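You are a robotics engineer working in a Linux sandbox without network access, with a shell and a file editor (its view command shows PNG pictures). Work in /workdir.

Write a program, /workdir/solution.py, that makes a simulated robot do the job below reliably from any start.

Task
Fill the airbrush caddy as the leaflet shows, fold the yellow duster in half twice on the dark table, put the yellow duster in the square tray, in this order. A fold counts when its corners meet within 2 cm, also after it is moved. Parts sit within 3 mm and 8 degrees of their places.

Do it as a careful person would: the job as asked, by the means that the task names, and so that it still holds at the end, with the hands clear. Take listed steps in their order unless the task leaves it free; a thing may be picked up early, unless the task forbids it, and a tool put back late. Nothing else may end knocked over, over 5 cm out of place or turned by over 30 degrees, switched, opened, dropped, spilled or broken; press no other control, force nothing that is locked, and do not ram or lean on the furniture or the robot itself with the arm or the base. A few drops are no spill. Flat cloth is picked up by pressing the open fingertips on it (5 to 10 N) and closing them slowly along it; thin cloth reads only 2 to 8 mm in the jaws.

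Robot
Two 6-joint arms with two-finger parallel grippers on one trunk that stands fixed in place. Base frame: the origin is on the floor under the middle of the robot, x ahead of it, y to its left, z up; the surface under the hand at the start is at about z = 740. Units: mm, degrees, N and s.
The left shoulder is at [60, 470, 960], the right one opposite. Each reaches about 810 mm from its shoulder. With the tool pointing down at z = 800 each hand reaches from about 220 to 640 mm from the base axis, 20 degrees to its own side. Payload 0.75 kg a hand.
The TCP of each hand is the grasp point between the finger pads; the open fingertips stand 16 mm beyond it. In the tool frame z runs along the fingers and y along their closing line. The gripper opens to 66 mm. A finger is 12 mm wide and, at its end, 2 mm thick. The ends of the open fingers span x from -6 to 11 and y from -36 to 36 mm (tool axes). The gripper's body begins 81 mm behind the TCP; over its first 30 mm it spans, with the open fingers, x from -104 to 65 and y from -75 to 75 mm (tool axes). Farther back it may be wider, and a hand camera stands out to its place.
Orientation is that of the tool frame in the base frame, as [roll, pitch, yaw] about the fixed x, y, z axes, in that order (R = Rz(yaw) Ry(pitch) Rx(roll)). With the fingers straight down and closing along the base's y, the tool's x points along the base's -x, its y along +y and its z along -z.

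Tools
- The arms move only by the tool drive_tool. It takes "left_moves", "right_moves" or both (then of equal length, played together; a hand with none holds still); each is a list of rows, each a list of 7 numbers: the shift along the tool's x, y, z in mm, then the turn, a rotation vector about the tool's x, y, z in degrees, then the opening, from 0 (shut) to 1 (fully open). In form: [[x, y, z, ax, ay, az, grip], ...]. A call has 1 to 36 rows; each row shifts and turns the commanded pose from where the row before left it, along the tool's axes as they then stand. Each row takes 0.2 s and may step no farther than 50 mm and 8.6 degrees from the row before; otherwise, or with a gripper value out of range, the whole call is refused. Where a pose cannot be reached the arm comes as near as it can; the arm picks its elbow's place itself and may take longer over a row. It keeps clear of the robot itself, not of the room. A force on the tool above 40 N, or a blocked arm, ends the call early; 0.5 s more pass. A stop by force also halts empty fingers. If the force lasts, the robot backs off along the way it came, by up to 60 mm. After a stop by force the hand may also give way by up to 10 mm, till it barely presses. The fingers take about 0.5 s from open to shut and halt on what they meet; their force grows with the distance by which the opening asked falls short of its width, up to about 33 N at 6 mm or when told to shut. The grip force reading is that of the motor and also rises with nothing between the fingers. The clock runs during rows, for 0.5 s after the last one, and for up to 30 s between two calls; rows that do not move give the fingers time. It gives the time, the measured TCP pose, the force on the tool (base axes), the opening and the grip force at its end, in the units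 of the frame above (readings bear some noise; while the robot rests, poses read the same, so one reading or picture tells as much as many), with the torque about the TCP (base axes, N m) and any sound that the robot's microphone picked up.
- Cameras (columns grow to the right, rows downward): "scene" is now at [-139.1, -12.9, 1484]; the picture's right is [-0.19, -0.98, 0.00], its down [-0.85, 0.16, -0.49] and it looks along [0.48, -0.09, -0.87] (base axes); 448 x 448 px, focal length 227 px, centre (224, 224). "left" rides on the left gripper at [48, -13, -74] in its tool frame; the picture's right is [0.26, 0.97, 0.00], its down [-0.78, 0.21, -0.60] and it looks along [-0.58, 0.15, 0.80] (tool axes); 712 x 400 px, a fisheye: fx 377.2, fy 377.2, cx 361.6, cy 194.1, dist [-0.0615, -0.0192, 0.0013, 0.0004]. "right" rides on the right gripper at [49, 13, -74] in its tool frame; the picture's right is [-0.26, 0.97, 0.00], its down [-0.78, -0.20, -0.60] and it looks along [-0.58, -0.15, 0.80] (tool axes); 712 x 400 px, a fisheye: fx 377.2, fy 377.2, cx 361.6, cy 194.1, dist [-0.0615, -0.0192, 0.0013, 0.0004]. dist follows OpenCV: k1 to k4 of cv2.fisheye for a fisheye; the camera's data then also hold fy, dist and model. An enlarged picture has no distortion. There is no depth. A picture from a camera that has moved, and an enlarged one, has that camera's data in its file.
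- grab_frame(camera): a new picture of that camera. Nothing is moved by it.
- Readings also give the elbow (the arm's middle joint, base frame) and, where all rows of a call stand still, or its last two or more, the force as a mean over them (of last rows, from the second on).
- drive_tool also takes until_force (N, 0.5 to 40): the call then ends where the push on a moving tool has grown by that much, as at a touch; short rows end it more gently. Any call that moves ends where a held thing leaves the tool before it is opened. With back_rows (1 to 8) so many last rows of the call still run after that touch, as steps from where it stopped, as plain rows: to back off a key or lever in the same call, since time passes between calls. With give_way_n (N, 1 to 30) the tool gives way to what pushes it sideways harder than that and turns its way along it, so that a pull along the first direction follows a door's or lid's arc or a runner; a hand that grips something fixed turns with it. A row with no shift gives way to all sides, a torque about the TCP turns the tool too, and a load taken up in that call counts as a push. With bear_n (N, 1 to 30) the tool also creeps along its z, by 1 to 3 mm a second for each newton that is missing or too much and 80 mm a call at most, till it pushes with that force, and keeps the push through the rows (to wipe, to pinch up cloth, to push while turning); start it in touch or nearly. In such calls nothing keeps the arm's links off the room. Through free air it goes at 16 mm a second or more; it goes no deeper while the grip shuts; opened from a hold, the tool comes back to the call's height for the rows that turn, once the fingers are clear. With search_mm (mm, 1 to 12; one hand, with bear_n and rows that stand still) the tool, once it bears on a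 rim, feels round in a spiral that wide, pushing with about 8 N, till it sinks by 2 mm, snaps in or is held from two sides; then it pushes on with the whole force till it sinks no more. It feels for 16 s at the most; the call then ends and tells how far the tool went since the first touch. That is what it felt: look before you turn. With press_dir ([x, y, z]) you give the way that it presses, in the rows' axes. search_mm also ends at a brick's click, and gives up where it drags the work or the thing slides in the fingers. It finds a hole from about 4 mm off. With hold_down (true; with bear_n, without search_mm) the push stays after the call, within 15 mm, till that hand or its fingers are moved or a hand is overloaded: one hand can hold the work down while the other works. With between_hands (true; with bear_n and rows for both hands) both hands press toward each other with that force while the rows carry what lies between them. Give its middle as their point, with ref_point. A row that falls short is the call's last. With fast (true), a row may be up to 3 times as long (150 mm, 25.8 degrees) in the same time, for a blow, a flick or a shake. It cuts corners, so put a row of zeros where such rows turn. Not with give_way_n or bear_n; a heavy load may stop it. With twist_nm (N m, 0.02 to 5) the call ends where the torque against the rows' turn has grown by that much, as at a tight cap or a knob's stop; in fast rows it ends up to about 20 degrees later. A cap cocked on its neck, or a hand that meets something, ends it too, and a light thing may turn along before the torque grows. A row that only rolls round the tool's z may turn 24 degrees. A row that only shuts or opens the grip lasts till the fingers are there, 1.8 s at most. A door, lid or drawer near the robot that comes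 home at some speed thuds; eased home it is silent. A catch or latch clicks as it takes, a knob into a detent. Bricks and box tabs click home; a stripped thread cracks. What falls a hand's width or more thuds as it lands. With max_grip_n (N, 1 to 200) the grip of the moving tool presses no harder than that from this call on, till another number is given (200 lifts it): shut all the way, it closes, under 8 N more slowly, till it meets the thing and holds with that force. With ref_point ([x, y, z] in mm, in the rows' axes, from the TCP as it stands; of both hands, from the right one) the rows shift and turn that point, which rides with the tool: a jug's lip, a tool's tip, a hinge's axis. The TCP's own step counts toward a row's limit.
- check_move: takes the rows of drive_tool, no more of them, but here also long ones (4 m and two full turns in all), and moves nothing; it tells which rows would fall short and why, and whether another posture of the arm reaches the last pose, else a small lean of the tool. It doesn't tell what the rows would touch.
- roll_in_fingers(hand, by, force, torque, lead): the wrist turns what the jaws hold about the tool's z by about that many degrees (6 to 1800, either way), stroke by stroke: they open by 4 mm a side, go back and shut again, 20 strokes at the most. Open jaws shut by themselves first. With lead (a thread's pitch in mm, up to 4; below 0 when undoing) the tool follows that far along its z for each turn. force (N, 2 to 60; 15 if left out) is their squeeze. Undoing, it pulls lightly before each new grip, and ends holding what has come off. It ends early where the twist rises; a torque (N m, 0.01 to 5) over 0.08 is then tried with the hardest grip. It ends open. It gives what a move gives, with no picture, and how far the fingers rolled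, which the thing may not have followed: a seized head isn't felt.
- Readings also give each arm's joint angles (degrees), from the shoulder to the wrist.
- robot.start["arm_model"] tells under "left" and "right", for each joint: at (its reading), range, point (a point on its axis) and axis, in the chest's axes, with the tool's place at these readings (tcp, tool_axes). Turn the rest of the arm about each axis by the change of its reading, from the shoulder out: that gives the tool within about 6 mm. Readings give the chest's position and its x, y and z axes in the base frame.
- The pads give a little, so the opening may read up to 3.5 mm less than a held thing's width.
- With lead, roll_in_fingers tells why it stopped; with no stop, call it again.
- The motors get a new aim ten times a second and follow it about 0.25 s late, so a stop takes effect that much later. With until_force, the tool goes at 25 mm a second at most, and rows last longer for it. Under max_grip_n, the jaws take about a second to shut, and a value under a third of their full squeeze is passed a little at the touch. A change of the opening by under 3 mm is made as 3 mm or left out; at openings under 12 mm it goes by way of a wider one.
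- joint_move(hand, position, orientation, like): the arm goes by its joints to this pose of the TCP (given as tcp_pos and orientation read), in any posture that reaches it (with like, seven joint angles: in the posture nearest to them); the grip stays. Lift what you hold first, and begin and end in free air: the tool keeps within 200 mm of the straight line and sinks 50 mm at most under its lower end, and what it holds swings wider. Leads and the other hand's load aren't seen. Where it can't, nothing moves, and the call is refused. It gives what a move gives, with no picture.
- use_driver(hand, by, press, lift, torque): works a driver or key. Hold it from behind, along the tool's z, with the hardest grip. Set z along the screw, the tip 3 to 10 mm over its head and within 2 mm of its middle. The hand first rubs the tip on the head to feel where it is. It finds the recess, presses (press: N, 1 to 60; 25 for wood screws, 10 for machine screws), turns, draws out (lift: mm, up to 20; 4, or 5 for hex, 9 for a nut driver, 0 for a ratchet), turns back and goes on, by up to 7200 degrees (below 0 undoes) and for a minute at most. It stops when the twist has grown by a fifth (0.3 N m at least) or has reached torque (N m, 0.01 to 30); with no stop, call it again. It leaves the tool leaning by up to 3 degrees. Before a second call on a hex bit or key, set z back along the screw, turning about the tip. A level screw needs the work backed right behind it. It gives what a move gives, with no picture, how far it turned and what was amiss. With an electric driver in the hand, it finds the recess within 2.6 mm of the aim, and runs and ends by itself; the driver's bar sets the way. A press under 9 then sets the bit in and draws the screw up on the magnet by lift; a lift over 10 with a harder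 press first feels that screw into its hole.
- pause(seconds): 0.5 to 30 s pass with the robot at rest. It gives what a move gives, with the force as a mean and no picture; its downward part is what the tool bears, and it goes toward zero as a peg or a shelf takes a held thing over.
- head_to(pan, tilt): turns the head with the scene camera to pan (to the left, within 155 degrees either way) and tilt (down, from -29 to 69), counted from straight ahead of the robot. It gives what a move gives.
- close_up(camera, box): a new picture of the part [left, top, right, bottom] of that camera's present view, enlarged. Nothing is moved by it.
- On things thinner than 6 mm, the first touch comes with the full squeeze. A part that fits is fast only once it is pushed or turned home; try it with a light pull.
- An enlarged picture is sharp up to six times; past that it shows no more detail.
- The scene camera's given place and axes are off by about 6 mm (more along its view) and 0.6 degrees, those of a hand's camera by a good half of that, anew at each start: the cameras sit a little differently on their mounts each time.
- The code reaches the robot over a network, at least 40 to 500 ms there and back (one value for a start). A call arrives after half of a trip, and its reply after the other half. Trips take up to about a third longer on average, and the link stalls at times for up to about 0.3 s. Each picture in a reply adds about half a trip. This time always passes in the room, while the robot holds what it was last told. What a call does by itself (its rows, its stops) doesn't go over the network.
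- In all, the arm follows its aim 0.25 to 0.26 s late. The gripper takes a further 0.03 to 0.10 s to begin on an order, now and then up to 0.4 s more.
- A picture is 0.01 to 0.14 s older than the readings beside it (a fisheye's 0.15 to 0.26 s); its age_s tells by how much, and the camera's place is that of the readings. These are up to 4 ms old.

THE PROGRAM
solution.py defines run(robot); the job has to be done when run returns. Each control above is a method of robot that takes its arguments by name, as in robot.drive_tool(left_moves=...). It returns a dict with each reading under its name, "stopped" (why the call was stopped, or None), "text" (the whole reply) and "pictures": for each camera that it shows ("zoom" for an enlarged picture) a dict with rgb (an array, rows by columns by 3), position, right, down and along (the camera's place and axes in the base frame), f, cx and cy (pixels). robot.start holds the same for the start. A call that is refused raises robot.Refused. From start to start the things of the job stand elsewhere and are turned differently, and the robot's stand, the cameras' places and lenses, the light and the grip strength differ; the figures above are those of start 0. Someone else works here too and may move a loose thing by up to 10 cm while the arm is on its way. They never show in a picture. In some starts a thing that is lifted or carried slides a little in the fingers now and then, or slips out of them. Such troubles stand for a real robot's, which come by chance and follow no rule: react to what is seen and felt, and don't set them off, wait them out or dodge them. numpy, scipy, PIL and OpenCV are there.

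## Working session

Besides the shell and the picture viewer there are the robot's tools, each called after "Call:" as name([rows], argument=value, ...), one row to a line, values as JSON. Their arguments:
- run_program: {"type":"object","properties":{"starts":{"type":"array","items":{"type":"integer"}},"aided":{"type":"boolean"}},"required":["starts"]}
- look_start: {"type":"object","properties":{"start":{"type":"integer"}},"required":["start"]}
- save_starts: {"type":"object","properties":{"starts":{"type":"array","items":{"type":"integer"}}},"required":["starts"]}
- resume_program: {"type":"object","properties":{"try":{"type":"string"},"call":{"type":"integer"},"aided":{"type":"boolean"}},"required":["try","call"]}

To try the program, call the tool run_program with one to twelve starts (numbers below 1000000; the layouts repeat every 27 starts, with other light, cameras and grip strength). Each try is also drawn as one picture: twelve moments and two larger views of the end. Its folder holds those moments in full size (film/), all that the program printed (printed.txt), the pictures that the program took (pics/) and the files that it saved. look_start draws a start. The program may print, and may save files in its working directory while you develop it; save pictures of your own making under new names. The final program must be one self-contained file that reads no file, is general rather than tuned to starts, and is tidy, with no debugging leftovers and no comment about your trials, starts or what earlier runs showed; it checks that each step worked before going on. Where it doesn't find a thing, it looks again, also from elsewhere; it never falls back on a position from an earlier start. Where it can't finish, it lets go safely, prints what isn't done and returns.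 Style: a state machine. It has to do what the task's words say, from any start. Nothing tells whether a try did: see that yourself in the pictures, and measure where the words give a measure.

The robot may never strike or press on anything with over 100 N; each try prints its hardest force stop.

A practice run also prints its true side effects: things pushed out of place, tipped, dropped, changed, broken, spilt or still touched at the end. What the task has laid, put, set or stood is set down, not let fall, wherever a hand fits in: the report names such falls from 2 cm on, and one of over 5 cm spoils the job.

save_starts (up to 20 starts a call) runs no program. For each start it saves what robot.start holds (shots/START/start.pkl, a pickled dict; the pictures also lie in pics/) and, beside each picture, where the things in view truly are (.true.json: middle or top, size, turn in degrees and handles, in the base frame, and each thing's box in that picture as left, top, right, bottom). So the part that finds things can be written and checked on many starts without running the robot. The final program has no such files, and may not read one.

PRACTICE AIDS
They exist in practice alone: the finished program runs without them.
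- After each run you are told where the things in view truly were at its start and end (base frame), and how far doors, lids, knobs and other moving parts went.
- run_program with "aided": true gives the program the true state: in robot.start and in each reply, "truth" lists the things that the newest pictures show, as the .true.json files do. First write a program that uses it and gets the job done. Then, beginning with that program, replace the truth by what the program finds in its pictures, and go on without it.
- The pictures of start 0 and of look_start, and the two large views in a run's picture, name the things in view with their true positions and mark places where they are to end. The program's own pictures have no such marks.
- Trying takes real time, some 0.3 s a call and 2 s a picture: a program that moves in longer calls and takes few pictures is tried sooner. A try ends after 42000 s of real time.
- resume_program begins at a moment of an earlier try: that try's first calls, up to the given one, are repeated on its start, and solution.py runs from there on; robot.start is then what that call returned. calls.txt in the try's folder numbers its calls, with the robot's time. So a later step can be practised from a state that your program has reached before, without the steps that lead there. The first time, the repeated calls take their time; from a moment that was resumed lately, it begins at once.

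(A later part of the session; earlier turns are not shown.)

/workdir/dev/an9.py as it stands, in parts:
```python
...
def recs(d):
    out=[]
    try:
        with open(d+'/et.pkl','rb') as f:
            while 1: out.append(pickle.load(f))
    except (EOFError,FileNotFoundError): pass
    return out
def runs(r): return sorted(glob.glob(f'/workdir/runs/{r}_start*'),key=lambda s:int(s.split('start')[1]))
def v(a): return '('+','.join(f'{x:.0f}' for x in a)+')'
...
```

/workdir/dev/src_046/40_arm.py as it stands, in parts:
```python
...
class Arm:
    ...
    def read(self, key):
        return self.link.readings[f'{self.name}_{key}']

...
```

Call:
run_program(starts=[7452,7481,7511,7541,7571,7605,7633,7662,7694,7695,7740,7770], aided=true)

```text
start 7452: the program ran to its end; ended at 295 s after 126 calls; force stops 0; side effects: none; picture: runs/047_start7452/film.png
truly, at the start (base frame, mm): airbrush middle [317.0, 130.0, 756.0], turned -90.0 degrees; red paint bottle middle [449.0, 233.0, 781.0], turned 158.0 degrees; yellow paint bottle middle [312.0, -1.0, 781.0], turned 14.0 degrees; blue paint bottle middle [399.0, -141.0, 772.0], turned 3.0 degrees; green paint bottle middle [458.0, 307.0, 771.0], turned -106.0 degrees; cleaner bottle middle [391.0, 164.0, 784.0], turned -75.0 degrees; large colour cup middle [366.0, 322.0, 753.0], turned -6.0 degrees; small colour cup middle [342.0, 232.0, 763.0], turned 159.0 degrees; moisture trap middle [533.0, -3.0, 772.0], turned -95.0 degrees; brass hose coupler middle [263.0, 286.0, 755.0], turned -59.0 degrees; needle oil bottle middle [383.0, 215.0, 771.0], turned 180.0 degrees; yellow duster middle [422.0, -174.0, 741.0], its own corners [[555.0, -310.0, 741.0], [559.0, -50.0, 741.0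], [296.0, -43.0, 741.0], [292.0, -303.0, 741.0]], 100% lying open; dark table top [500.0, -150.0, 740.0], turned -90.0 degrees; square tray top [421.0, -445.0, 744.0], turned 90.0 degrees; airbrush project board middle [461.0, 140.0, 745.0], turned -90.0 degrees; caddy leaflet middle [657.0, -255.0, 885.0], turned -91.0 degrees
truly, at the end (base frame, mm): airbrush middle [317.0, 130.0, 756.0], turned -90.0 degrees; red paint bottle middle [449.0, 233.0, 781.0], turned 158.0 degrees; yellow paint bottle middle [312.0, -1.0, 781.0], turned 14.0 degrees; blue paint bottle middle [602.0, 88.0, 790.0], turned 52.0 degrees; green paint bottle middle [458.0, 307.0, 771.0], turned -106.0 degrees; cleaner bottle middle [391.0, 164.0, 784.0], turned -75.0 degrees; large colour cup middle [366.0, 322.0, 753.0], turned -6.0 degrees; small colour cup middle [342.0, 232.0, 763.0], turned 159.0 degrees; moisture trap middle [533.0, -3.0, 772.0], turned -95.0 degrees; brass hose coupler middle [263.0, 286.0, 755.0], turned -59.0 degrees; nozzle pot middle [556.0, 77.0, 773.0], turned 104.0 degrees; needle oil bottle middle [383.0, 215.0, 771.0], turned 180.0 degrees; yellow duster middle [413.0, -83.0, 743.0], its own corners [[545.0, -154.0, 741.0], [285.0, -145.0, 741.0], [291.0, -138.0, 743.0], [536.0, -147.0, 743.0]], 51% lying open; dark table top [500.0, -150.0, 740.0], turned -90.0 degrees; square tray top [421.0, -445.0, 744.0], turned 90.0 degrees; square tray middle [421.0, -445.0, 751.0], turned -90.0 degrees
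Not done: the airbrush is not in the caddy; the moisture trap is not in the caddy; the small colour cup is not in the caddy; the large colour cup is not in the caddy; the needle oil bottle is not in the caddy; the nozzle pot is not in the caddy; the brass hose coupler is not in the caddy; the cleaner bottle is not in the caddy; the green paint bottle is not in the caddy; the blue paint bottle is not in the caddy; the yellow paint bottle is not in the caddy; the red paint bottle is not in the caddy; the duster is not in the tray, folded twice

start 7481: the program ran to its end; ended at 624 s after 252 calls; force stops 0; side effects: none; picture: runs/047_start7481/film.png
truly, at the start (base frame, mm): airbrush middle [367.0, 230.0, 756.0], turned -90.0 degrees; red paint bottle middle [319.0, 181.0, 771.0], turned 84.0 degrees; yellow paint bottle middle [432.0, 212.0, 781.0], turned 35.0 degrees; blue paint bottle middle [471.0, 9.0, 772.0], turned -12.0 degrees; green paint bottle middle [334.0, 402.0, 771.0], turned -67.0 degrees; cleaner bottle middle [559.0, 452.0, 755.0], turned 0.0 degrees; large colour cup middle [427.0, -1.0, 756.0], turned 179.0 degrees; small colour cup middle [387.0, 380.0, 763.0], turned -174.0 degrees; moisture trap middle [491.0, 156.0, 772.0], turned 22.0 degrees; brass hose coupler middle [478.0, 200.0, 765.0], turned 162.0 degrees; nozzle pot middle [383.0, 59.0, 750.0], turned -178.0 degrees; needle oil bottle middle [319.0, 356.0, 761.0], turned 18.0 degrees; yellow duster middle [472.0, -74.0, 741.0], its own corners [[605.0, -210.0, 741.0], [609.0, 50.0, 741.0], [346.0, 57.0, 741.0], [342.0, -203.0, 741.0]], 100% lying open; dark table top [550.0, -50.0, 740.0], turned -90.0 degrees; square tray top [471.0, -345.0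, 744.0], turned 90.0 degrees; airbrush project board middle [511.0, 240.0, 745.0], turned -90.0 degrees
truly, at the end (base frame, mm): airbrush middle [367.0, 230.0, 756.0], turned -90.0 degrees; red paint bottle middle [319.0, 181.0, 771.0], turned 84.0 degrees; yellow paint bottle middle [432.0, 212.0, 781.0], turned 35.0 degrees; blue paint bottle middle [650.0, 190.0, 790.0], turned -12.0 degrees; green paint bottle middle [334.0, 402.0, 771.0], turned -67.0 degrees; cleaner bottle middle [559.0, 452.0, 755.0], turned 0.0 degrees; large colour cup middle [606.0, 337.0, 774.0], turned -160.0 degrees; small colour cup middle [387.0, 380.0, 763.0], turned -174.0 degrees; moisture trap middle [491.0, 156.0, 772.0], turned 22.0 degrees; brass hose coupler middle [478.0, 200.0, 765.0], turned 162.0 degrees; nozzle pot middle [431.0, 121.0, 764.0], turned -64.0 degrees; needle oil bottle middle [319.0, 356.0, 761.0], turned 18.0 degrees; yellow duster middle [441.0, -99.0, 745.0], its own corners [[275.0, -31.0, 740.0], [403.0, -45.0, 745.0], [611.0, -152.0, 756.0], [363.0, -176.0, 749.0]], 54% lying open; dark table top [550.0, -50.0, 740.0], turned -90.0 degrees; square tray top [471.0, -345.0, 744.0], turned 90.0 degrees; square tray middle [471.0, -345.0, 751.0], turned -90.0 degrees
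Not done: the airbrush is not in the caddy; the moisture trap is not in the caddy; the small colour cup is not in the caddy; the large colour cup is not in the caddy; the needle oil bottle is not in the caddy; the nozzle pot is not in the caddy; the brass hose coupler is not in the caddy; the cleaner bottle is not in the caddy; the green paint bottle is not in the caddy; the blue paint bottle is not in the caddy; the yellow paint bottle is not in the caddy; the red paint bottle is not in the caddy; the duster is not in the tray, folded twice

start 7511: the program ran to its end; ended at 492 s after 185 calls; force stops 0; side effects: none; picture: runs/047_start7511/film.png
truly, at the start (base frame, mm): airbrush middle [417.0, 280.0, 756.0], turned -90.0 degrees; red paint bottle middle [481.0, 232.0, 781.0], turned -90.0 degrees; yellow paint bottle middle [514.0, 471.0, 752.0], turned 0.0 degrees; blue paint bottle middle [514.0, 158.0, 781.0], turned -157.0 degrees; green paint bottle middle [533.0, 372.0, 781.0], turned -19.0 degrees; cleaner bottle middle [528.0, 244.0, 784.0], turned -23.0 degrees; large colour cup middle [417.0, 156.0, 765.0], turned 58.0 degrees; moisture trap middle [519.0, -6.0, 763.0], turned -55.0 degrees; brass hose coupler middle [418.0, 435.0, 765.0], turned 90.0 degrees; nozzle pot middle [366.0, 432.0, 754.0], turned 104.0 degrees; needle oil bottle middle [354.0, 298.0, 761.0], turned 44.0 degrees; yellow duster middle [522.0, -24.0, 741.0], its own corners [[655.0, -160.0, 741.0], [659.0, 100.0, 741.0], [396.0, 107.0, 741.0], [392.0, -153.0, 741.0]], 100% lying open; dark table top [600.0, 0.0, 740.0], turned -90.0 degrees; square tray top [521.0, -295.0, 744.0], turned 90.0 degrees; square tray middle [521.0, -295.0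, 751.0], turned -90.0 degrees; airbrush project board middle [561.0, 290.0, 745.0], turned -90.0 degrees
truly, at the end (base frame, mm): airbrush middle [417.0, 280.0, 756.0], turned -90.0 degrees; red paint bottle middle [481.0, 232.0, 781.0], turned -90.0 degrees; yellow paint bottle middle [514.0, 471.0, 752.0], turned 0.0 degrees; blue paint bottle middle [514.0, 158.0, 781.0], turned -157.0 degrees; green paint bottle middle [533.0, 372.0, 781.0], turned -19.0 degrees; cleaner bottle middle [528.0, 244.0, 784.0], turned -23.0 degrees; large colour cup middle [417.0, 156.0, 765.0], turned 58.0 degrees; brass hose coupler middle [418.0, 435.0, 765.0], turned 90.0 degrees; nozzle pot middle [366.0, 432.0, 754.0], turned 104.0 degrees; needle oil bottle middle [354.0, 298.0, 761.0], turned 44.0 degrees; yellow duster middle [487.0, -43.0, 746.0], its own corners [[318.0, -21.0, 749.0], [443.0, -47.0, 756.0], [647.0, -107.0, 755.0], [395.0, -84.0, 748.0]], 53% lying open; dark table top [600.0, 0.0, 740.0], turned -90.0 degrees; square tray top [521.0, -295.0, 744.0], turned 90.0 degrees
Not done: the airbrush is not in the caddy; the moisture trap is not in the caddy; the small colour cup is not in the caddy; the large colour cup is not in the caddy; the needle oil bottle is not in the caddy; the nozzle pot is not in the caddy; the brass hose coupler is not in the caddy; the cleaner bottle is not in the caddy; the green paint bottle is not in the caddy; the blue paint bottle is not in the caddy; the yellow paint bottle is not in the caddy; the red paint bottle is not in the caddy; the duster is not in the tray, folded twice

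start 7541: the program ran to its end; ended at 487 s after 207 calls; force stops 0; side effects: none; picture: runs/047_start7541/film.png
truly, at the start (base frame, mm): airbrush middle [375.0, 287.0, 749.0], turned -106.0 degrees; red paint bottle middle [473.0, 459.0, 781.0], turned 117.0 degrees; yellow paint bottle middle [490.0, 392.0, 781.0], turned 104.0 degrees; blue paint bottle middle [367.0, 432.0, 771.0], turned -125.0 degrees; green paint bottle middle [496.0, 218.0, 781.0], turned 61.0 degrees; cleaner bottle middle [451.0, 128.0, 775.0], turned -111.0 degrees; large colour cup middle [608.0, 507.0, 759.0], turned 78.0 degrees; small colour cup middle [548.0, 417.0, 763.0], turned -55.0 degrees; moisture trap middle [571.0, 116.0, 763.0], turned 170.0 degrees; brass hose coupler middle [413.0, 400.0, 765.0], turned 34.0 degrees; nozzle pot middle [562.0, 165.0, 755.0], turned 131.0 degrees; needle oil bottle middle [395.0, 485.0, 771.0], turned -95.0 degrees; yellow duster middle [522.0, 27.0, 741.0], its own corners [[655.0, -110.0, 741.0], [659.0, 151.0, 741.0], [396.0, 158.0, 741.0], [392.0, -103.0, 741.0]], 100% lying open; dark table top [599.0, 50.0, 740.0], turned -90.0 degrees; square tray top [521.0, -245.0, 744.0], turned 90.0 degrees; square tray middle [521.0, -245.0, 751.0], turned -90.0 degrees
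truly, at the end (base frame, mm): airbrush middle [375.0, 287.0, 749.0], turned -106.0 degrees; red paint bottle middle [473.0, 459.0, 781.0], turned 117.0 degrees; yellow paint bottle middle [490.0, 392.0, 781.0], turned 104.0 degrees; blue paint bottle middle [367.0, 432.0, 771.0], turned -125.0 degrees; green paint bottle middle [496.0, 218.0, 781.0], turned 61.0 degrees; cleaner bottle middle [700.0, 433.0, 793.0], turned -60.0 degrees; large colour cup middle [608.0, 507.0, 759.0], turned 78.0 degrees; small colour cup middle [548.0, 417.0, 763.0], turned -55.0 degrees; brass hose coupler middle [413.0, 400.0, 765.0], turned 34.0 degrees; nozzle pot middle [656.0, 279.0, 773.0], turned 122.0 degrees; needle oil bottle middle [395.0, 485.0, 771.0], turned -95.0 degrees; yellow duster middle [535.0, -2.0, 743.0], its own corners [[385.0, -41.0, 741.0], [586.0, -34.0, 752.0], [676.0, -56.0, 750.0], [421.0, -76.0, 741.0]], 54% lying open; dark table top [599.0, 50.0, 740.0], turned -90.0 degrees; square tray top [521.0, -245.0, 744.0], turned 90.0 degrees; airbrush project board middle [561.0, 340.0, 745.0], turned -90.0 degrees
Not done: the airbrush is not in the caddy; the moisture trap is not in the caddy; the small colour cup is not in the caddy; the large colour cup is not in the caddy; the needle oil bottle is not in the caddy; the nozzle pot is not in the caddy; the brass hose coupler is not in the caddy; the cleaner bottle is not in the caddy; the green paint bottle is not in the caddy; the blue paint bottle is not in the caddy; the yellow paint bottle is not in the caddy; the red paint bottle is not in the caddy; the duster is not in the tray, folded twice

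start 7571: the program ran to its end; ended at 507 s after 208 calls; force stops 0; side effects: none; picture: runs/047_start7571/film.png
truly, at the start (base frame, mm): airbrush middle [417.0, 280.0, 756.0], turned -90.0 degrees; red paint bottle middle [481.0, 341.0, 781.0], turned -172.0 degrees; yellow paint bottle middle [540.0, 427.0, 781.0], turned -89.0 degrees; blue paint bottle middle [514.0, 163.0, 781.0], turned -106.0 degrees; green paint bottle middle [473.0, 277.0, 781.0], turned 43.0 degrees; cleaner bottle middle [402.0, 422.0, 784.0], turned -4.0 degrees; large colour cup middle [415.0, 141.0, 765.0], turned 93.0 degrees; small colour cup middle [359.0, 381.0, 748.0], turned -90.0 degrees; moisture trap middle [545.0, 377.0, 772.0], turned 58.0 degrees; nozzle pot middle [364.0, 314.0, 754.0], turned 160.0 degrees; yellow duster middle [522.0, -24.0, 741.0], its own corners [[655.0, -160.0, 741.0], [659.0, 100.0, 741.0], [396.0, 107.0, 741.0], [392.0, -153.0, 741.0]], 100% lying open; dark table top [600.0, 0.0, 740.0], turned -90.0 degrees; square tray top [521.0, -295.0, 744.0], turned 90.0 degrees; square tray middle [521.0, -295.0, 751.0], turned -90.0 degrees; airbrush project board middle [561.0, 290.0, 745.0], turned -90.0 degrees; airbrush caddy middle [652.0, 290.0, 760.0], turned -90.0 degrees
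truly, at the end (base frame, mm): airbrush middle [417.0, 280.0, 756.0], turned -90.0 degrees; red paint bottle middle [481.0, 341.0, 781.0], turned -172.0 degrees; yellow paint bottle middle [540.0, 427.0, 781.0], turned -89.0 degrees; blue paint bottle middle [514.0, 163.0, 781.0], turned -106.0 degrees; green paint bottle middle [473.0, 277.0, 781.0], turned 43.0 degrees; cleaner bottle middle [402.0, 422.0, 784.0], turned -4.0 degrees; large colour cup middle [656.0, 387.0, 774.0], turned 124.0 degrees; small colour cup middle [359.0, 381.0, 748.0], turned -90.0 degrees; moisture trap middle [545.0, 377.0, 772.0], turned 58.0 degrees; nozzle pot middle [364.0, 314.0, 754.0], turned 160.0 degrees; yellow duster middle [469.0, -78.0, 744.0], its own corners [[320.0, -44.0, 702.0], [407.0, -53.0, 743.0], [637.0, -108.0, 760.0], [404.0, -162.0, 743.0]], 49% lying open; dark table top [600.0, 0.0, 740.0], turned -90.0 degrees; square tray top [521.0, -295.0, 744.0], turned 90.0 degrees; square tray middle [521.0, -295.0, 751.0], turned -90.0 degrees
Not done: the airbrush is not in the caddy; the moisture trap is not in the caddy; the small colour cup is not in the caddy; the large colour cup is not in the caddy; the needle oil bottle is not in the caddy; the nozzle pot is not in the caddy; the brass hose coupler is not in the caddy; the cleaner bottle is not in the caddy; the green paint bottle is not in the caddy; the blue paint bottle is not in the caddy; the yellow paint bottle is not in the caddy; the red paint bottle is not in the caddy; the duster is not in the tray, folded twice

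start 7605: the program ran to its end; ended at 563 s after 229 calls; force stops 0; side effects: none; picture: runs/047_start7605/film.png
truly, at the start (base frame, mm): airbrush middle [317.0, 330.0, 756.0], turned -90.0 degrees; red paint bottle middle [480.0, 43.0, 772.0], turned -36.0 degrees; yellow paint bottle middle [273.0, 446.0, 771.0], turned -77.0 degrees; blue paint bottle middle [278.0, 490.0, 771.0], turned 6.0 degrees; green paint bottle middle [381.0, 398.0, 781.0], turned -90.0 degrees; cleaner bottle middle [395.0, 286.0, 784.0], turned 175.0 degrees; large colour cup middle [421.0, 218.0, 765.0], turned -87.0 degrees; small colour cup middle [494.0, 193.0, 763.0], turned -126.0 degrees; moisture trap middle [450.0, 417.0, 772.0], turned -36.0 degrees; brass hose coupler middle [301.0, 208.0, 765.0], turned 42.0 degrees; nozzle pot middle [524.0, 137.0, 756.0], turned -26.0 degrees; needle oil bottle middle [323.0, 489.0, 771.0], turned -45.0 degrees; yellow duster middle [422.0, 26.0, 741.0], its own corners [[555.0, -110.0, 741.0], [559.0, 150.0, 741.0], [296.0, 157.0, 741.0], [292.0, -103.0, 741.0]], 100% lying open; dark table top [500.0, 50.0, 740.0], turned -90.0 degrees; square tray top [421.0, -245.0, 744.0], turned 90.0 degrees; caddy leaflet middle [648.0, -99.0, 885.0], turned -89.0 degrees
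truly, at the end (base frame, mm): airbrush middle [317.0, 330.0, 756.0], turned -90.0 degrees; red paint bottle middle [602.0, 382.0, 790.0], turned -7.0 degrees; yellow paint bottle middle [273.0, 446.0, 771.0], turned -77.0 degrees; blue paint bottle middle [278.0, 490.0, 771.0], turned 6.0 degrees; green paint bottle middle [381.0, 398.0, 781.0], turned -90.0 degrees; cleaner bottle middle [395.0, 286.0, 784.0], turned 175.0 degrees; large colour cup middle [421.0, 218.0, 765.0], turned -87.0 degrees; small colour cup middle [494.0, 193.0, 763.0], turned -126.0 degrees; moisture trap middle [450.0, 417.0, 772.0], turned -36.0 degrees; brass hose coupler middle [301.0, 208.0, 765.0], turned 42.0 degrees; nozzle pot middle [555.0, 278.0, 773.0], turned 13.0 degrees; needle oil bottle middle [323.0, 489.0, 771.0], turned -45.0 degrees; yellow duster middle [461.0, -6.0, 749.0], its own corners [[474.0, -48.0, 745.0], [465.0, 16.0, 741.0], [311.0, -14.0, 741.0], [481.0, -47.0, 745.0]], 32% lying open; dark table top [500.0, 50.0, 740.0], turned -90.0 degrees; square tray top [421.0, -245.0, 744.0], turned 90.0 degrees; airbrush project board middle [461.0, 340.0, 745.0], turned -90.0 degrees
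Not done: the airbrush is not in the caddy; the moisture trap is not in the caddy; the small colour cup is not in the caddy; the large colour cup is not in the caddy; the needle oil bottle is not in the caddy; the nozzle pot is not in the caddy; the brass hose coupler is not in the caddy; the cleaner bottle is not in the caddy; the green paint bottle is not in the caddy; the blue paint bottle is not in the caddy; the yellow paint bottle is not in the caddy; the red paint bottle is not in the caddy; the duster is not in the tray, folded twice

start 7633: the program ran to its end; ended at 648 s after 246 calls; force stops 0; side effects: none; picture: runs/047_start7633/film.png
truly, at the start (base frame, mm): airbrush middle [417.0, 180.0, 756.0], turned -90.0 degrees; red paint bottle middle [465.0, 139.0, 781.0], turned 94.0 degrees; yellow paint bottle middle [445.0, 298.0, 781.0], turned 5.0 degrees; blue paint bottle middle [528.0, 315.0, 781.0], turned -70.0 degrees; green paint bottle middle [413.0, 371.0, 752.0], turned -1.0 degrees; cleaner bottle middle [535.0, 138.0, 784.0], turned -141.0 degrees; large colour cup middle [410.0, 56.0, 765.0], turned 92.0 degrees; small colour cup middle [509.0, 227.0, 763.0], turned 170.0 degrees; moisture trap middle [584.0, -71.0, 763.0], turned -74.0 degrees; brass hose coupler middle [524.0, 59.0, 765.0], turned -93.0 degrees; needle oil bottle middle [553.0, 356.0, 761.0], turned -17.0 degrees; yellow duster middle [522.0, -124.0, 741.0], its own corners [[655.0, -260.0, 741.0], [659.0, 0.0, 741.0], [396.0, 7.0, 741.0], [392.0, -253.0, 741.0]], 100% lying open; dark table top [600.0, -100.0, 740.0], turned -90.0 degrees; square tray top [521.0, -395.0, 744.0], turned 90.0 degrees; airbrush project board middle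 [561.0, 190.0, 745.0], turned -90.0 degrees; square tray middle [521.0, -395.0, 751.0], turned -90.0 degrees
truly, at the end (base frame, mm): airbrush middle [417.0, 180.0, 756.0], turned -90.0 degrees; red paint bottle middle [465.0, 139.0, 781.0], turned 94.0 degrees; yellow paint bottle middle [445.0, 298.0, 781.0], turned 5.0 degrees; blue paint bottle middle [528.0, 315.0, 781.0], turned -70.0 degrees; green paint bottle middle [413.0, 371.0, 752.0], turned -1.0 degrees; cleaner bottle middle [535.0, 138.0, 784.0], turned -141.0 degrees; large colour cup middle [410.0, 56.0, 765.0], turned 92.0 degrees; small colour cup middle [509.0, 227.0, 763.0], turned 170.0 degrees; moisture trap middle [480.0, 90.0, 772.0], turned -84.0 degrees; brass hose coupler middle [524.0, 59.0, 765.0], turned -93.0 degrees; needle oil bottle middle [553.0, 356.0, 761.0], turned -17.0 degrees; yellow duster middle [493.0, -118.0, 745.0], its own corners [[327.0, -72.0, 732.0], [445.0, -98.0, 743.0], [657.0, -160.0, 762.0], [417.0, -209.0, 741.0]], 52% lying open; dark table top [600.0, -100.0, 740.0], turned -90.0 degrees; square tray top [521.0, -395.0, 744.0], turned 90.0 degrees; caddy leaflet middle [743.0, -200.0, 885.0], turned -90.0 degrees; square tray middle [521.0, -395.0, 751.0], turned -90.0 degrees
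Not done: the airbrush is not in the caddy; the moisture trap is not in the caddy; the small colour cup is not in the caddy; the large colour cup is not in the caddy; the needle oil bottle is not in the caddy; the nozzle pot is not in the caddy; the brass hose coupler is not in the caddy; the cleaner bottle is not in the caddy; the green paint bottle is not in the caddy; the blue paint bottle is not in the caddy; the yellow paint bottle is not in the caddy; the red paint bottle is not in the caddy; the duster is not in the tray, folded twice

start 7662: the program ran to its end; ended at 353 s after 149 calls; force stops 0; side effects: none; picture: runs/047_start7662/film.png
truly, at the start (base frame, mm): airbrush middle [334.0, 358.0, 751.0], turned 14.0 degrees; red paint bottle middle [292.0, 48.0, 781.0], turned -133.0 degrees; yellow paint bottle middle [380.0, 257.0, 781.0], turned -73.0 degrees; blue paint bottle middle [314.0, 147.0, 781.0], turned 77.0 degrees; green paint bottle middle [492.0, 371.0, 752.0], turned 0.0 degrees; cleaner bottle middle [399.0, 126.0, 784.0], turned 5.0 degrees; large colour cup middle [505.0, -98.0, 756.0], turned -148.0 degrees; small colour cup middle [389.0, 190.0, 763.0], turned -154.0 degrees; moisture trap middle [454.0, 240.0, 772.0], turned 170.0 degrees; brass hose coupler middle [433.0, 330.0, 765.0], turned 128.0 degrees; nozzle pot middle [329.0, 234.0, 764.0], turned 174.0 degrees; needle oil bottle middle [453.0, 84.0, 771.0], turned -76.0 degrees; yellow duster middle [422.0, -124.0, 741.0], its own corners [[555.0, -260.0, 741.0], [559.0, 0.0, 741.0], [296.0, 7.0, 741.0], [292.0, -253.0, 741.0]], 100% lying open; dark table top [500.0, -100.0, 740.0], turned -90.0 degrees; square tray top [421.0, -395.0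, 744.0], turned 90.0 degrees; airbrush project board middle [461.0, 190.0, 745.0], turned -90.0 degrees
truly, at the end (base frame, mm): airbrush middle [334.0, 358.0, 751.0], turned 14.0 degrees; red paint bottle middle [292.0, 48.0, 781.0], turned -133.0 degrees; yellow paint bottle middle [380.0, 257.0, 781.0], turned -73.0 degrees; blue paint bottle middle [314.0, 147.0, 781.0], turned 77.0 degrees; green paint bottle middle [492.0, 371.0, 752.0], turned 0.0 degrees; cleaner bottle middle [399.0, 126.0, 784.0], turned 5.0 degrees; large colour cup middle [556.0, 288.0, 774.0], turned 131.0 degrees; small colour cup middle [389.0, 190.0, 763.0], turned -154.0 degrees; moisture trap middle [454.0, 240.0, 772.0], turned 170.0 degrees; brass hose coupler middle [433.0, 330.0, 765.0], turned 128.0 degrees; nozzle pot middle [329.0, 234.0, 764.0], turned 174.0 degrees; needle oil bottle middle [453.0, 84.0, 771.0], turned -76.0 degrees; yellow duster middle [389.0, -75.0, 746.0], its own corners [[496.0, -121.0, 753.0], [305.0, -119.0, 741.0], [231.0, -12.0, 747.0], [395.0, -182.0, 743.0]], 45% lying open; dark table top [500.0, -100.0, 740.0], turned -90.0 degrees; square tray top [421.0, -395.0, 744.0], turned 90.0 degrees; square tray middle [421.0, -395.0, 751.0], turned -90.0 degrees
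Not done: the airbrush is not in the caddy; the moisture trap is not in the caddy; the small colour cup is not in the caddy; the large colour cup is not in the caddy; the needle oil bottle is not in the caddy; the nozzle pot is not in the caddy; the brass hose coupler is not in the caddy; the cleaner bottle is not in the caddy; the green paint bottle is not in the caddy; the blue paint bottle is not in the caddy; the yellow paint bottle is not in the caddy; the red paint bottle is not in the caddy; the duster is not in the tray, folded twice

start 7694: the program ran to its end; ended at 416 s after 168 calls; force stops 0; side effects: none; picture: runs/047_start7694/film.png
truly, at the start (base frame, mm): airbrush middle [417.0, 230.0, 756.0], turned -90.0 degrees; red paint bottle middle [573.0, 12.0, 772.0], turned -130.0 degrees; yellow paint bottle middle [621.0, 388.0, 781.0], turned 115.0 degrees; blue paint bottle middle [528.0, 238.0, 781.0], turned 51.0 degrees; green paint bottle middle [486.0, 429.0, 752.0], turned 178.0 degrees; cleaner bottle middle [415.0, 341.0, 784.0], turned 108.0 degrees; large colour cup middle [582.0, 94.0, 765.0], turned -2.0 degrees; small colour cup middle [360.0, 271.0, 753.0], turned -69.0 degrees; moisture trap middle [548.0, 283.0, 772.0], turned 30.0 degrees; brass hose coupler middle [491.0, 186.0, 765.0], turned -95.0 degrees; nozzle pot middle [519.0, 327.0, 764.0], turned 64.0 degrees; needle oil bottle middle [421.0, 118.0, 771.0], turned 38.0 degrees; yellow duster middle [534.0, -97.0, 741.0], its own corners [[667.0, -233.0, 741.0], [671.0, 27.0, 741.0], [408.0, 35.0, 741.0], [404.0, -225.0, 741.0]], 100% lying open; dark table top [600.0, -50.0, 740.0], turned -90.0 degrees; square tray top [521.0, -345.0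, 744.0], turned 90.0 degrees; airbrush project board middle [561.0, 240.0, 745.0], turned -90.0 degrees
truly, at the end (base frame, mm): airbrush middle [417.0, 230.0, 756.0], turned -90.0 degrees; red paint bottle middle [702.0, 282.0, 790.0], turned -50.0 degrees; yellow paint bottle middle [621.0, 388.0, 781.0], turned 115.0 degrees; blue paint bottle middle [528.0, 238.0, 781.0], turned 51.0 degrees; green paint bottle middle [486.0, 429.0, 752.0], turned 178.0 degrees; cleaner bottle middle [415.0, 341.0, 784.0], turned 108.0 degrees; large colour cup middle [582.0, 94.0, 765.0], turned -2.0 degrees; small colour cup middle [360.0, 271.0, 753.0], turned -69.0 degrees; moisture trap middle [548.0, 283.0, 772.0], turned 30.0 degrees; brass hose coupler middle [491.0, 186.0, 765.0], turned -95.0 degrees; nozzle pot middle [519.0, 327.0, 764.0], turned 64.0 degrees; needle oil bottle middle [421.0, 118.0, 771.0], turned 38.0 degrees; yellow duster middle [490.0, -118.0, 745.0], its own corners [[324.0, -158.0, 742.0], [448.0, -89.0, 754.0], [649.0, -180.0, 752.0], [399.0, -158.0, 748.0]], 47% lying open; dark table top [600.0, -50.0, 740.0], turned -90.0 degrees; square tray top [521.0, -345.0, 744.0], turned 90.0 degrees; square tray middle [521.0, -345.0, 751.0], turned -90.0 degrees
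Not done: the airbrush is not in the caddy; the moisture trap is not in the caddy; the small colour cup is not in the caddy; the large colour cup is not in the caddy; the needle oil bottle is not in the caddy; the nozzle pot is not in the caddy; the brass hose coupler is not in the caddy; the cleaner bottle is not in the caddy; the green paint bottle is not in the caddy; the blue paint bottle is not in the caddy; the yellow paint bottle is not in the caddy; the red paint bottle is not in the caddy; the duster is not in the tray, folded twice

start 7695: the program ran to its end; ended at 584 s after 237 calls; force stops 0; side effects: none; picture: runs/047_start7695/film.png
truly, at the start (base frame, mm): airbrush middle [317.0, 130.0, 756.0], turned -90.0 degrees; red paint bottle middle [449.0, 233.0, 781.0], turned 158.0 degrees; yellow paint bottle middle [312.0, -1.0, 781.0], turned 14.0 degrees; blue paint bottle middle [399.0, -141.0, 772.0], turned 3.0 degrees; green paint bottle middle [458.0, 307.0, 771.0], turned -106.0 degrees; cleaner bottle middle [391.0, 164.0, 784.0], turned -75.0 degrees; large colour cup middle [366.0, 322.0, 753.0], turned -6.0 degrees; small colour cup middle [342.0, 232.0, 763.0], turned 159.0 degrees; moisture trap middle [533.0, -3.0, 772.0], turned -95.0 degrees; brass hose coupler middle [263.0, 286.0, 755.0], turned -59.0 degrees; needle oil bottle middle [383.0, 215.0, 771.0], turned 180.0 degrees; yellow duster middle [422.0, -174.0, 741.0], its own corners [[555.0, -310.0, 741.0], [559.0, -50.0, 741.0], [296.0, -43.0, 741.0], [292.0, -303.0, 741.0]], 100% lying open; dark table top [500.0, -150.0, 740.0], turned -90.0 degrees; square tray top [421.0, -445.0, 744.0], turned 90.0 degrees; caddy leaflet middle [657.0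, -255.0, 885.0], turned -91.0 degrees; square tray middle [421.0, -445.0, 751.0], turned -90.0 degrees
truly, at the end (base frame, mm): airbrush middle [317.0, 130.0, 756.0], turned -90.0 degrees; red paint bottle middle [449.0, 233.0, 781.0], turned 158.0 degrees; yellow paint bottle middle [312.0, -1.0, 781.0], turned 14.0 degrees; blue paint bottle middle [601.0, 89.0, 790.0], turned 53.0 degrees; green paint bottle middle [458.0, 307.0, 771.0], turned -106.0 degrees; cleaner bottle middle [391.0, 164.0, 784.0], turned -75.0 degrees; large colour cup middle [366.0, 322.0, 753.0], turned -6.0 degrees; small colour cup middle [342.0, 232.0, 763.0], turned 159.0 degrees; moisture trap middle [533.0, -3.0, 772.0], turned -95.0 degrees; brass hose coupler middle [263.0, 286.0, 755.0], turned -59.0 degrees; needle oil bottle middle [383.0, 215.0, 771.0], turned 180.0 degrees; yellow duster middle [433.0, -59.0, 747.0], its own corners [[574.0, -112.0, 768.0], [328.0, -110.0, 741.0], [280.0, -70.0, 741.0], [453.0, -98.0, 746.0]], 43% lying open; dark table top [500.0, -150.0, 740.0], turned -90.0 degrees; square tray top [421.0, -445.0, 744.0], turned 90.0 degrees; airbrush caddy middle [552.0, 140.0, 760.0], turned -90.0 degrees; airbrush project board middle [461.0, 140.0, 745.0], turned -90.0 degrees
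Not done: the airbrush is not in the caddy; the moisture trap is not in the caddy; the small colour cup is not in the caddy; the large colour cup is not in the caddy; the needle oil bottle is not in the caddy; the nozzle pot is not in the caddy; the brass hose coupler is not in the caddy; the cleaner bottle is not in the caddy; the green paint bottle is not in the caddy; the blue paint bottle is not in the caddy; the yellow paint bottle is not in the caddy; the red paint bottle is not in the caddy; the duster is not in the tray, folded twice

start 7740: the program ran to its end; ended at 477 s after 199 calls; force stops 0; side effects: none; picture: runs/047_start7740/film.png
truly, at the start (base frame, mm): airbrush middle [317.0, 330.0, 756.0], turned -90.0 degrees; red paint bottle middle [480.0, 43.0, 772.0], turned -36.0 degrees; yellow paint bottle middle [273.0, 446.0, 771.0], turned -77.0 degrees; blue paint bottle middle [278.0, 490.0, 771.0], turned 6.0 degrees; green paint bottle middle [381.0, 398.0, 781.0], turned -90.0 degrees; cleaner bottle middle [395.0, 286.0, 784.0], turned 175.0 degrees; large colour cup middle [421.0, 218.0, 765.0], turned -87.0 degrees; moisture trap middle [450.0, 417.0, 772.0], turned -36.0 degrees; brass hose coupler middle [301.0, 208.0, 765.0], turned 42.0 degrees; needle oil bottle middle [323.0, 489.0, 771.0], turned -45.0 degrees; yellow duster middle [422.0, 26.0, 741.0], its own corners [[555.0, -110.0, 741.0], [559.0, 150.0, 741.0], [296.0, 157.0, 741.0], [292.0, -103.0, 741.0]], 100% lying open; dark table top [500.0, 50.0, 740.0], turned -90.0 degrees; square tray top [421.0, -245.0, 744.0], turned 90.0 degrees; airbrush project board middle [461.0, 340.0, 745.0], turned -90.0 degrees; caddy leaflet middle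 [648.0, -99.0, 885.0], turned -89.0 degrees; square tray middle [421.0, -245.0, 751.0], turned -90.0 degrees
truly, at the end (base frame, mm): airbrush middle [317.0, 330.0, 756.0], turned -90.0 degrees; red paint bottle middle [602.0, 382.0, 790.0], turned -6.0 degrees; yellow paint bottle middle [273.0, 446.0, 771.0], turned -77.0 degrees; blue paint bottle middle [278.0, 490.0, 771.0], turned 6.0 degrees; green paint bottle middle [381.0, 398.0, 781.0], turned -90.0 degrees; cleaner bottle middle [395.0, 286.0, 784.0], turned 175.0 degrees; large colour cup middle [421.0, 218.0, 765.0], turned -87.0 degrees; moisture trap middle [450.0, 417.0, 772.0], turned -36.0 degrees; brass hose coupler middle [301.0, 208.0, 765.0], turned 42.0 degrees; needle oil bottle middle [323.0, 489.0, 771.0], turned -45.0 degrees; yellow duster middle [398.0, -13.0, 746.0], its own corners [[554.0, -90.0, 751.0], [309.0, -26.0, 747.0], [249.0, -17.0, 757.0], [366.0, -65.0, 757.0]], 41% lying open; dark table top [500.0, 50.0, 740.0], turned -90.0 degrees; square tray top [421.0, -245.0, 744.0], turned 90.0 degrees; airbrush project board middle [461.0, 340.0, 745.0], turned -90.0 degrees; airbrush caddy middle [552.0, 340.0, 760.0], turned -90.0 degrees; square tray middle [421.0, -245.0, 751.0], turned -90.0 degrees
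Not done: the airbrush is not in the caddy; the moisture trap is not in the caddy; the small colour cup is not in the caddy; the large colour cup is not in the caddy; the needle oil bottle is not in the caddy; the nozzle pot is not in the caddy; the brass hose coupler is not in the caddy; the cleaner bottle is not in the caddy; the green paint bottle is not in the caddy; the blue paint bottle is not in the caddy; the yellow paint bottle is not in the caddy; the red paint bottle is not in the caddy; the duster is not in the tray, folded twice

start 7770: the program ran to its end; ended at 625 s after 225 calls; force stops 0; side effects: none; picture: runs/047_start7770/film.png
truly, at the start (base frame, mm): airbrush middle [333.0, 358.0, 751.0], turned 14.0 degrees; red paint bottle middle [292.0, 48.0, 781.0], turned -133.0 degrees; yellow paint bottle middle [380.0, 257.0, 781.0], turned -73.0 degrees; blue paint bottle middle [314.0, 147.0, 781.0], turned 77.0 degrees; green paint bottle middle [492.0, 371.0, 752.0], turned 0.0 degrees; cleaner bottle middle [399.0, 126.0, 784.0], turned 5.0 degrees; large colour cup middle [505.0, -98.0, 756.0], turned -148.0 degrees; small colour cup middle [389.0, 190.0, 763.0], turned -154.0 degrees; moisture trap middle [454.0, 240.0, 772.0], turned 170.0 degrees; brass hose coupler middle [433.0, 330.0, 765.0], turned 128.0 degrees; nozzle pot middle [329.0, 234.0, 764.0], turned 174.0 degrees; needle oil bottle middle [453.0, 84.0, 771.0], turned -76.0 degrees; yellow duster middle [422.0, -123.0, 741.0], its own corners [[555.0, -260.0, 741.0], [559.0, 1.0, 741.0], [296.0, 8.0, 741.0], [292.0, -253.0, 741.0]], 100% lying open; dark table top [500.0, -100.0, 740.0], turned -90.0 degrees; square tray top [421.0, -395.0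, 744.0], turned 90.0 degrees; caddy leaflet middle [643.0, -224.0, 885.0], turned -93.0 degrees
truly, at the end (base frame, mm): airbrush middle [333.0, 358.0, 751.0], turned 14.0 degrees; red paint bottle middle [292.0, 48.0, 781.0], turned -133.0 degrees; yellow paint bottle middle [380.0, 257.0, 781.0], turned -73.0 degrees; blue paint bottle middle [314.0, 147.0, 781.0], turned 77.0 degrees; green paint bottle middle [492.0, 371.0, 752.0], turned 0.0 degrees; cleaner bottle middle [399.0, 126.0, 784.0], turned 5.0 degrees; large colour cup middle [555.0, 288.0, 774.0], turned -37.0 degrees; small colour cup middle [389.0, 190.0, 763.0], turned -154.0 degrees; moisture trap middle [454.0, 240.0, 772.0], turned 170.0 degrees; brass hose coupler middle [433.0, 330.0, 765.0], turned 128.0 degrees; nozzle pot middle [329.0, 234.0, 764.0], turned 174.0 degrees; needle oil bottle middle [453.0, 84.0, 771.0], turned -76.0 degrees; yellow duster middle [377.0, -136.0, 746.0], its own corners [[414.0, -185.0, 745.0], [256.0, -41.0, 742.0], [248.0, -204.0, 741.0], [410.0, -141.0, 745.0]], 57% lying open; dark table top [500.0, -100.0, 740.0], turned -90.0 degrees; square tray top [421.0, -395.0, 744.0], turned 90.0 degrees; square tray middle [421.0, -395.0, 751.0], turned -90.0 degrees
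Not done: the airbrush is not in the caddy; the moisture trap is not in the caddy; the small colour cup is not in the caddy; the large colour cup is not in the caddy; the needle oil bottle is not in the caddy; the nozzle pot is not in the caddy; the brass hose coupler is not in the caddy; the cleaner bottle is not in the caddy; the green paint bottle is not in the caddy; the blue paint bottle is not in the caddy; the yellow paint bottle is not in the caddy; the red paint bottle is not in the caddy; the duster is not in the tray, folded twice
```

```bash
cd /workdir/dev; cat > an51.py <<'EOF'
from an9 import *
for d in runs(sys.argv[1]):
    R=recs(d); L=open(d+'/notes.txt').read().split('\n'); print('==',d[-4:],[l.split('] ',1)[1][8:60] for l in L if ('TROUBLE' in l and 'fill' not in l) or 'CRASH' in l])
    o=''
    for r in R:
        c=r['c']; t=r['tag']
        if c is None: continue
        if t=='cyc start':
            if o: print('  ',o)
            f=r['extra']; near=[1,2] if c[1,0]<c[0,0] else [0,3]; far=[0,3] if near[0]==1 else [1,2]
            o=f"r{f['rise'][0]} s{f['slow']} f{f['force']} l{f['lean']} n{v((c[near[1]]-c[near[0]])[:2])} f{v((c[far[1]]-c[far[0]])[:2])}"
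        if t=='cyc taken': o+=f" j{r['jaws'][1]} att{r['extra']['att'][0][0]:.0f} e{v((r['extra']['taken'][0]-c[near[0]])[:2])}"
        if t=='cyc lifted': o+=f" lift b{v(c[near[0]]-r['tips'][1])} t{v(c[near[1]]-r['tips'][1])}"
        if t=='cyc towed': o+=f" tow{v((c[far[1]]-c[far[0]])[:2])}"
    print('  ',o)
EOF
python an51.py 047
```

```text
== 7452 []
   
== 7481 ["cycle the duster's edge is not where it was seen"]
   r1.6 s3 f4 l0 n(3,12) f(-10,10) j8.2 att0 e(-6,46) lift b(-73,-50,-58) t(-27,-29,21)
   r2.3 s1 f4 l-8 n(-1,21) f(-10,11) j3.1 att-8 e(-10,48) lift b(-30,-43,7) t(-23,-27,14) tow(16,3)
   r1.6 s1 f4 l0 n(15,3) f(27,10) j3.1 att0 e(-14,53) lift b(-27,-48,-6) t(-21,-29,-8) tow(-13,9)
   r2.3 s3 f1 l0 n(-12,9) f(-60,34) j3.1 att0 e(-21,51) lift b(-28,-48,-4) t(-26,-35,5) tow(16,1)
   r1.6 s3 f1 l-8 n(16,1) f(13,9) j3.7 att-8 e(-19,55) lift b(-22,-47,10) t(-20,-35,3) tow(-19,13)
   r2.3 s1 f1 l0 n(-19,13) f(-18,4) j7.5 att0 e(-19,60) lift b(-58,-67,-57) t(-28,-45,2) tow(94,-144)
   r1.6 s1 f1 l-8 n(88,-145) f(208,-107)
== 7511 ["cycle the duster's edge is not where it was seen"]
   r2.3 s3 f4 l-8 n(9,3) f(-2,13) j4.3 att-8 e(-9,40) lift b(-30,-41,0) t(-24,-48,5) tow(12,10)
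   r1.6 s3 f4 l0 n(12,10) f(8,1) j2.4 att0 e(-12,53) lift b(-29,-49,11) t(-30,-20,3) tow(-8,3)
   r2.3 s1 f4 l-8 n(-8,3) f(-9,20) j7.8 att-8 e(-7,52) lift b(-30,-48,-1) t(-26,-49,2) tow(75,-64)
   r1.6 s1 f4 l0 n(77,-63) f(204,-60)
== 7541 ['cycle the duster is not seen']
   r2.3 s3 f4 l0 n(7,2) f(-3,11) j3.6 att0 e(-6,45) lift b(-29,-44,3) t(-7,-56,20) tow(9,7)
   r1.6 s3 f4 l-8 n(8,6) f(23,-3) j3.3 att-8 e(-11,54) lift b(-26,-45,22) t(-21,-36,19) tow(-16,11)
   r2.3 s1 f4 l0 n(-14,13) f(-1,13) j7.3 att0 e(-12,57) lift b(-35,-18,-43) t(-43,-18,-7) tow(36,-35)
   r1.6 s1 f4 l-8 n(36,-35) f(90,-22)
== 7571 ["cycle the duster's edge is not where it was seen"]
   r1.6 s1 f1 l-8 n(12,4) f(0,15) j4.2 att-8 e(-9,45) lift b(-27,-46,6) t(-19,-51,13) tow(11,5)
   r2.3 s3 f4 l0 n(10,4) f(6,4) j7.0 att0 e(-13,42) lift b(-14,-45,9) t(-5,-47,7) tow(-23,27)
   r1.6 s3 f4 l-8 n(-23,27) f(-22,-4) j8.2 att-8 e(-30,40) lift b(-47,-70,-56) t(-2,-28,3) tow(73,-117)
   r2.3 s1 f4 l0 n(84,-118) f(230,-55)
== 7605 ['cycle the duster is not seen']
   r1.6 s1 f1 l0 n(6,6) f(-6,11) j3.6 att0 e(-12,41) lift b(-30,-43,1) t(-21,-45,5) tow(13,3)
   r2.3 s3 f4 l-8 n(12,3) f(8,5) j2.2 att-8 e(-11,55) lift b(-22,-47,3) t(-57,-52,-52)
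   r1.6 s3 f4 l0 n(16,-3) f(11,8) j4.0 att0 e(1,45) lift b(-33,-41,20) t(-13,-50,23) tow(-32,26)
   r2.3 s1 f4 l-8 n(-31,26) f(6,7) j6.5 att-8 e(-15,83) lift b(-45,-71,-22) t(-35,-40,19) tow(91,-88)
   r1.6 s1 f4 l0 n(78,-99) f(207,-13) j2.2 att0 e(38,3) lift b(-16,-25,-57) t(-62,-62,-55)
   r2.3 s3 f1 l0 n(72,-77) f(210,-15) j3.2 att0 e(16,29) lift b(-25,-37,-26) t(-34,-30,5) tow(-156,-26)
   r1.6 s3 f1 l-8 n(-154,-30) f(7,1)
== 7633 []
   r2.3 s1 f1 l-8 n(9,6) f(-2,14) j3.9 att-8 e(-11,47) lift b(-30,-47,2) t(-23,-48,5) tow(13,3)
   r1.6 s1 f1 l0 n(13,3) f(11,7) j2.6 att0 e(-4,44) lift b(-35,-40,16) t(-34,-39,-6) tow(-16,6)
   r2.3 s3 f4 l-8 n(-15,8) f(-5,9) j3.5 att-8 e(-11,60) lift b(-30,-55,6) t(-25,-50,13) tow(14,-3)
   r1.6 s3 f4 l0 n(13,-3) f(14,6) j2.9 att0 e(4,48) lift b(-38,-44,9) t(-45,-24,-14) tow(-31,-9)
   r2.3 s1 f4 l-8 n(-31,-6) f(-92,35) j8.5 att-8 e(-12,48) lift b(-63,-32,-57) t(-46,-40,4)
   r1.6 s1 f4 l0 n(-30,-2) f(-92,32) j3.7 att0 e(-5,42) lift b(-28,-33,8) t(-48,-36,4) tow(65,-72)
   r2.3 s3 f1 l0 n(57,-75) f(27,-9) j2.0 att0 e(21,12) lift b(-24,-33,-19) t(-22,-43,10) tow(-55,-4)
   r1.6 s3 f1 l-8 n(-56,-4) f(31,-43) j8.6 att-8 e(-58,58) lift b(-18,-56,-58) t(-21,-52,7) tow(95,-125)
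== 7662 ["cycle the duster's edge is not where it was seen"]
   r2.3 s1 f1 l0 n(7,10) f(-4,15) j2.2 att0 e(-14,44) lift b(-29,-37,5) t(-29,-30,16) tow(45,-21)
   r1.6 s1 f1 l-8 n(43,-22) f(37,8) j2.3 att-8 e(-7,45) lift b(-30,-41,2) t(-42,-64,-53) tow(-82,100)
   r2.3 s3 f4 l0 n(-74,107) f(-101,-61)
== 7694 ['cycle the duster is not seen']
   r1.6 s3 f1 l-8 n(9,0) f(-1,14) j2.9 att-8 e(-15,42) lift b(-26,-41,11) t(-22,-48,12) tow(13,4)
   r2.3 s1 f1 l0 n(12,3) f(8,2) j2.5 att0 e(-26,52) lift b(-15,-47,-3) t(-15,-35,-4) tow(-11,6)
   r1.6 s1 f1 l-8 n(-11,6) f(-3,15) j7.6 att-8 e(-29,50) lift b(-21,-54,-7) t(-16,-49,-3) tow(74,-3)
   r2.3 s3 f4 l0 n(75,0) f(201,-91)
== 7695 []
   r1.6 s3 f1 l0 n(10,5) f(-1,15) j2.7 att0 e(-11,46) lift b(-27,-43,3) t(-18,-46,8) tow(13,3)
   r2.3 s1 f1 l-8 n(13,2) f(6,6) j8.4 att-8 e(-17,35) lift b(-24,-35,5) t(-61,-59,-59)
   r1.6 s1 f1 l0 n(23,-18) f(14,10) j3.0 att0 e(2,45) lift b(-41,-41,12) t(-32,-65,14) tow(-32,30)
   r2.3 s3 f4 l-8 n(-31,30) f(-7,-12) j7.5 att-8 e(-20,84) lift b(-57,-83,-59) t(-33,-43,-0)
   r1.6 s3 f4 l0 n(-30,35) f(-8,-10) j2.4 att0 e(-11,84) lift b(-46,-69,-5) t(-28,-52,12) tow(44,-41)
   r2.3 s1 f4 l-8 n(43,-41) f(44,33) j7.8 att-8 e(2,42) lift b(-33,-36,26) t(-51,-80,-55)
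   r1.6 s1 f4 l0 n(46,-61) f(46,35) j2.7 att0 e(19,41) lift b(-55,-25,15) t(-51,-49,-57)
   r2.3 s3 f1 l0 n(38,-57) f(46,35) j3.0 att0 e(11,52) lift b(-53,-41,8) t(-59,-70,-26) tow(-53,38)
== 7740 ["cycle the duster's edge is not where it was seen"]
   r2.3 s3 f1 l-8 n(7,12) f(-5,16) j3.6 att-8 e(-11,46) lift b(-28,-43,4) t(-18,-38,8) tow(13,3)
   r1.6 s3 f1 l0 n(13,3) f(29,9) j7.4 att0 e(-13,39) lift b(-23,-46,13) t(-27,-38,9) tow(-18,24)
   r2.3 s1 f1 l-8 n(-18,24) f(3,7) j2.6 att-8 e(-35,35) lift b(3,-42,22) t(-2,-25,1) tow(22,0)
   r1.6 s1 f1 l0 n(23,1) f(26,19) j2.2 att0 e(-13,45) lift b(-23,-48,16) t(-52,-61,-54) tow(-58,9)
   r2.3 s3 f4 l-8 n(-60,9) f(-188,25)
== 7770 ["cycle the duster's corner is not seen"]
   r2.3 s3 f1 l0 n(6,3) f(-4,8) j3.1 att0 e(-11,45) lift b(-32,-42,5) t(-24,-50,16) tow(11,3)
   r1.6 s3 f1 l-8 n(12,4) f(6,2) j7.8 att-8 e(-14,40) lift b(-22,-38,14) t(-14,-46,9) tow(-21,18)
   r2.3 s1 f1 l0 n(-21,17) f(-25,-10) j8.1 att0 e(-26,79) lift b(-49,-84,-59) t(-26,-51,-0) tow(117,-220)
   r1.6 s1 f1 l-8 n(103,-222) f(210,-120) j2.2 att-8 e(53,-60) lift b(-57,-29,-58) t(-32,-104,-43) tow(6,-177)
   r2.3 s3 f4 l0 n(-2,-175) f(-3,48) j1.7 att0 e(17,-119) lift b(-94,121,-56) t(-39,-31,8)
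   r1.6 s3 f4 l-8 n(-8,-168) f(-2,47) j1.7 att-8 e(21,-113) lift b(-96,112,-57) t(-51,-18,11)
   r2.3 s1 f4 l0 n(-10,-168) f(-3,45) j2.0 att0 e(24,-105) lift b(-100,103,-58) t(-53,-13,6)
   r1.6 s1 f4 l-8 n(-8,-163) f(-4,44)
```

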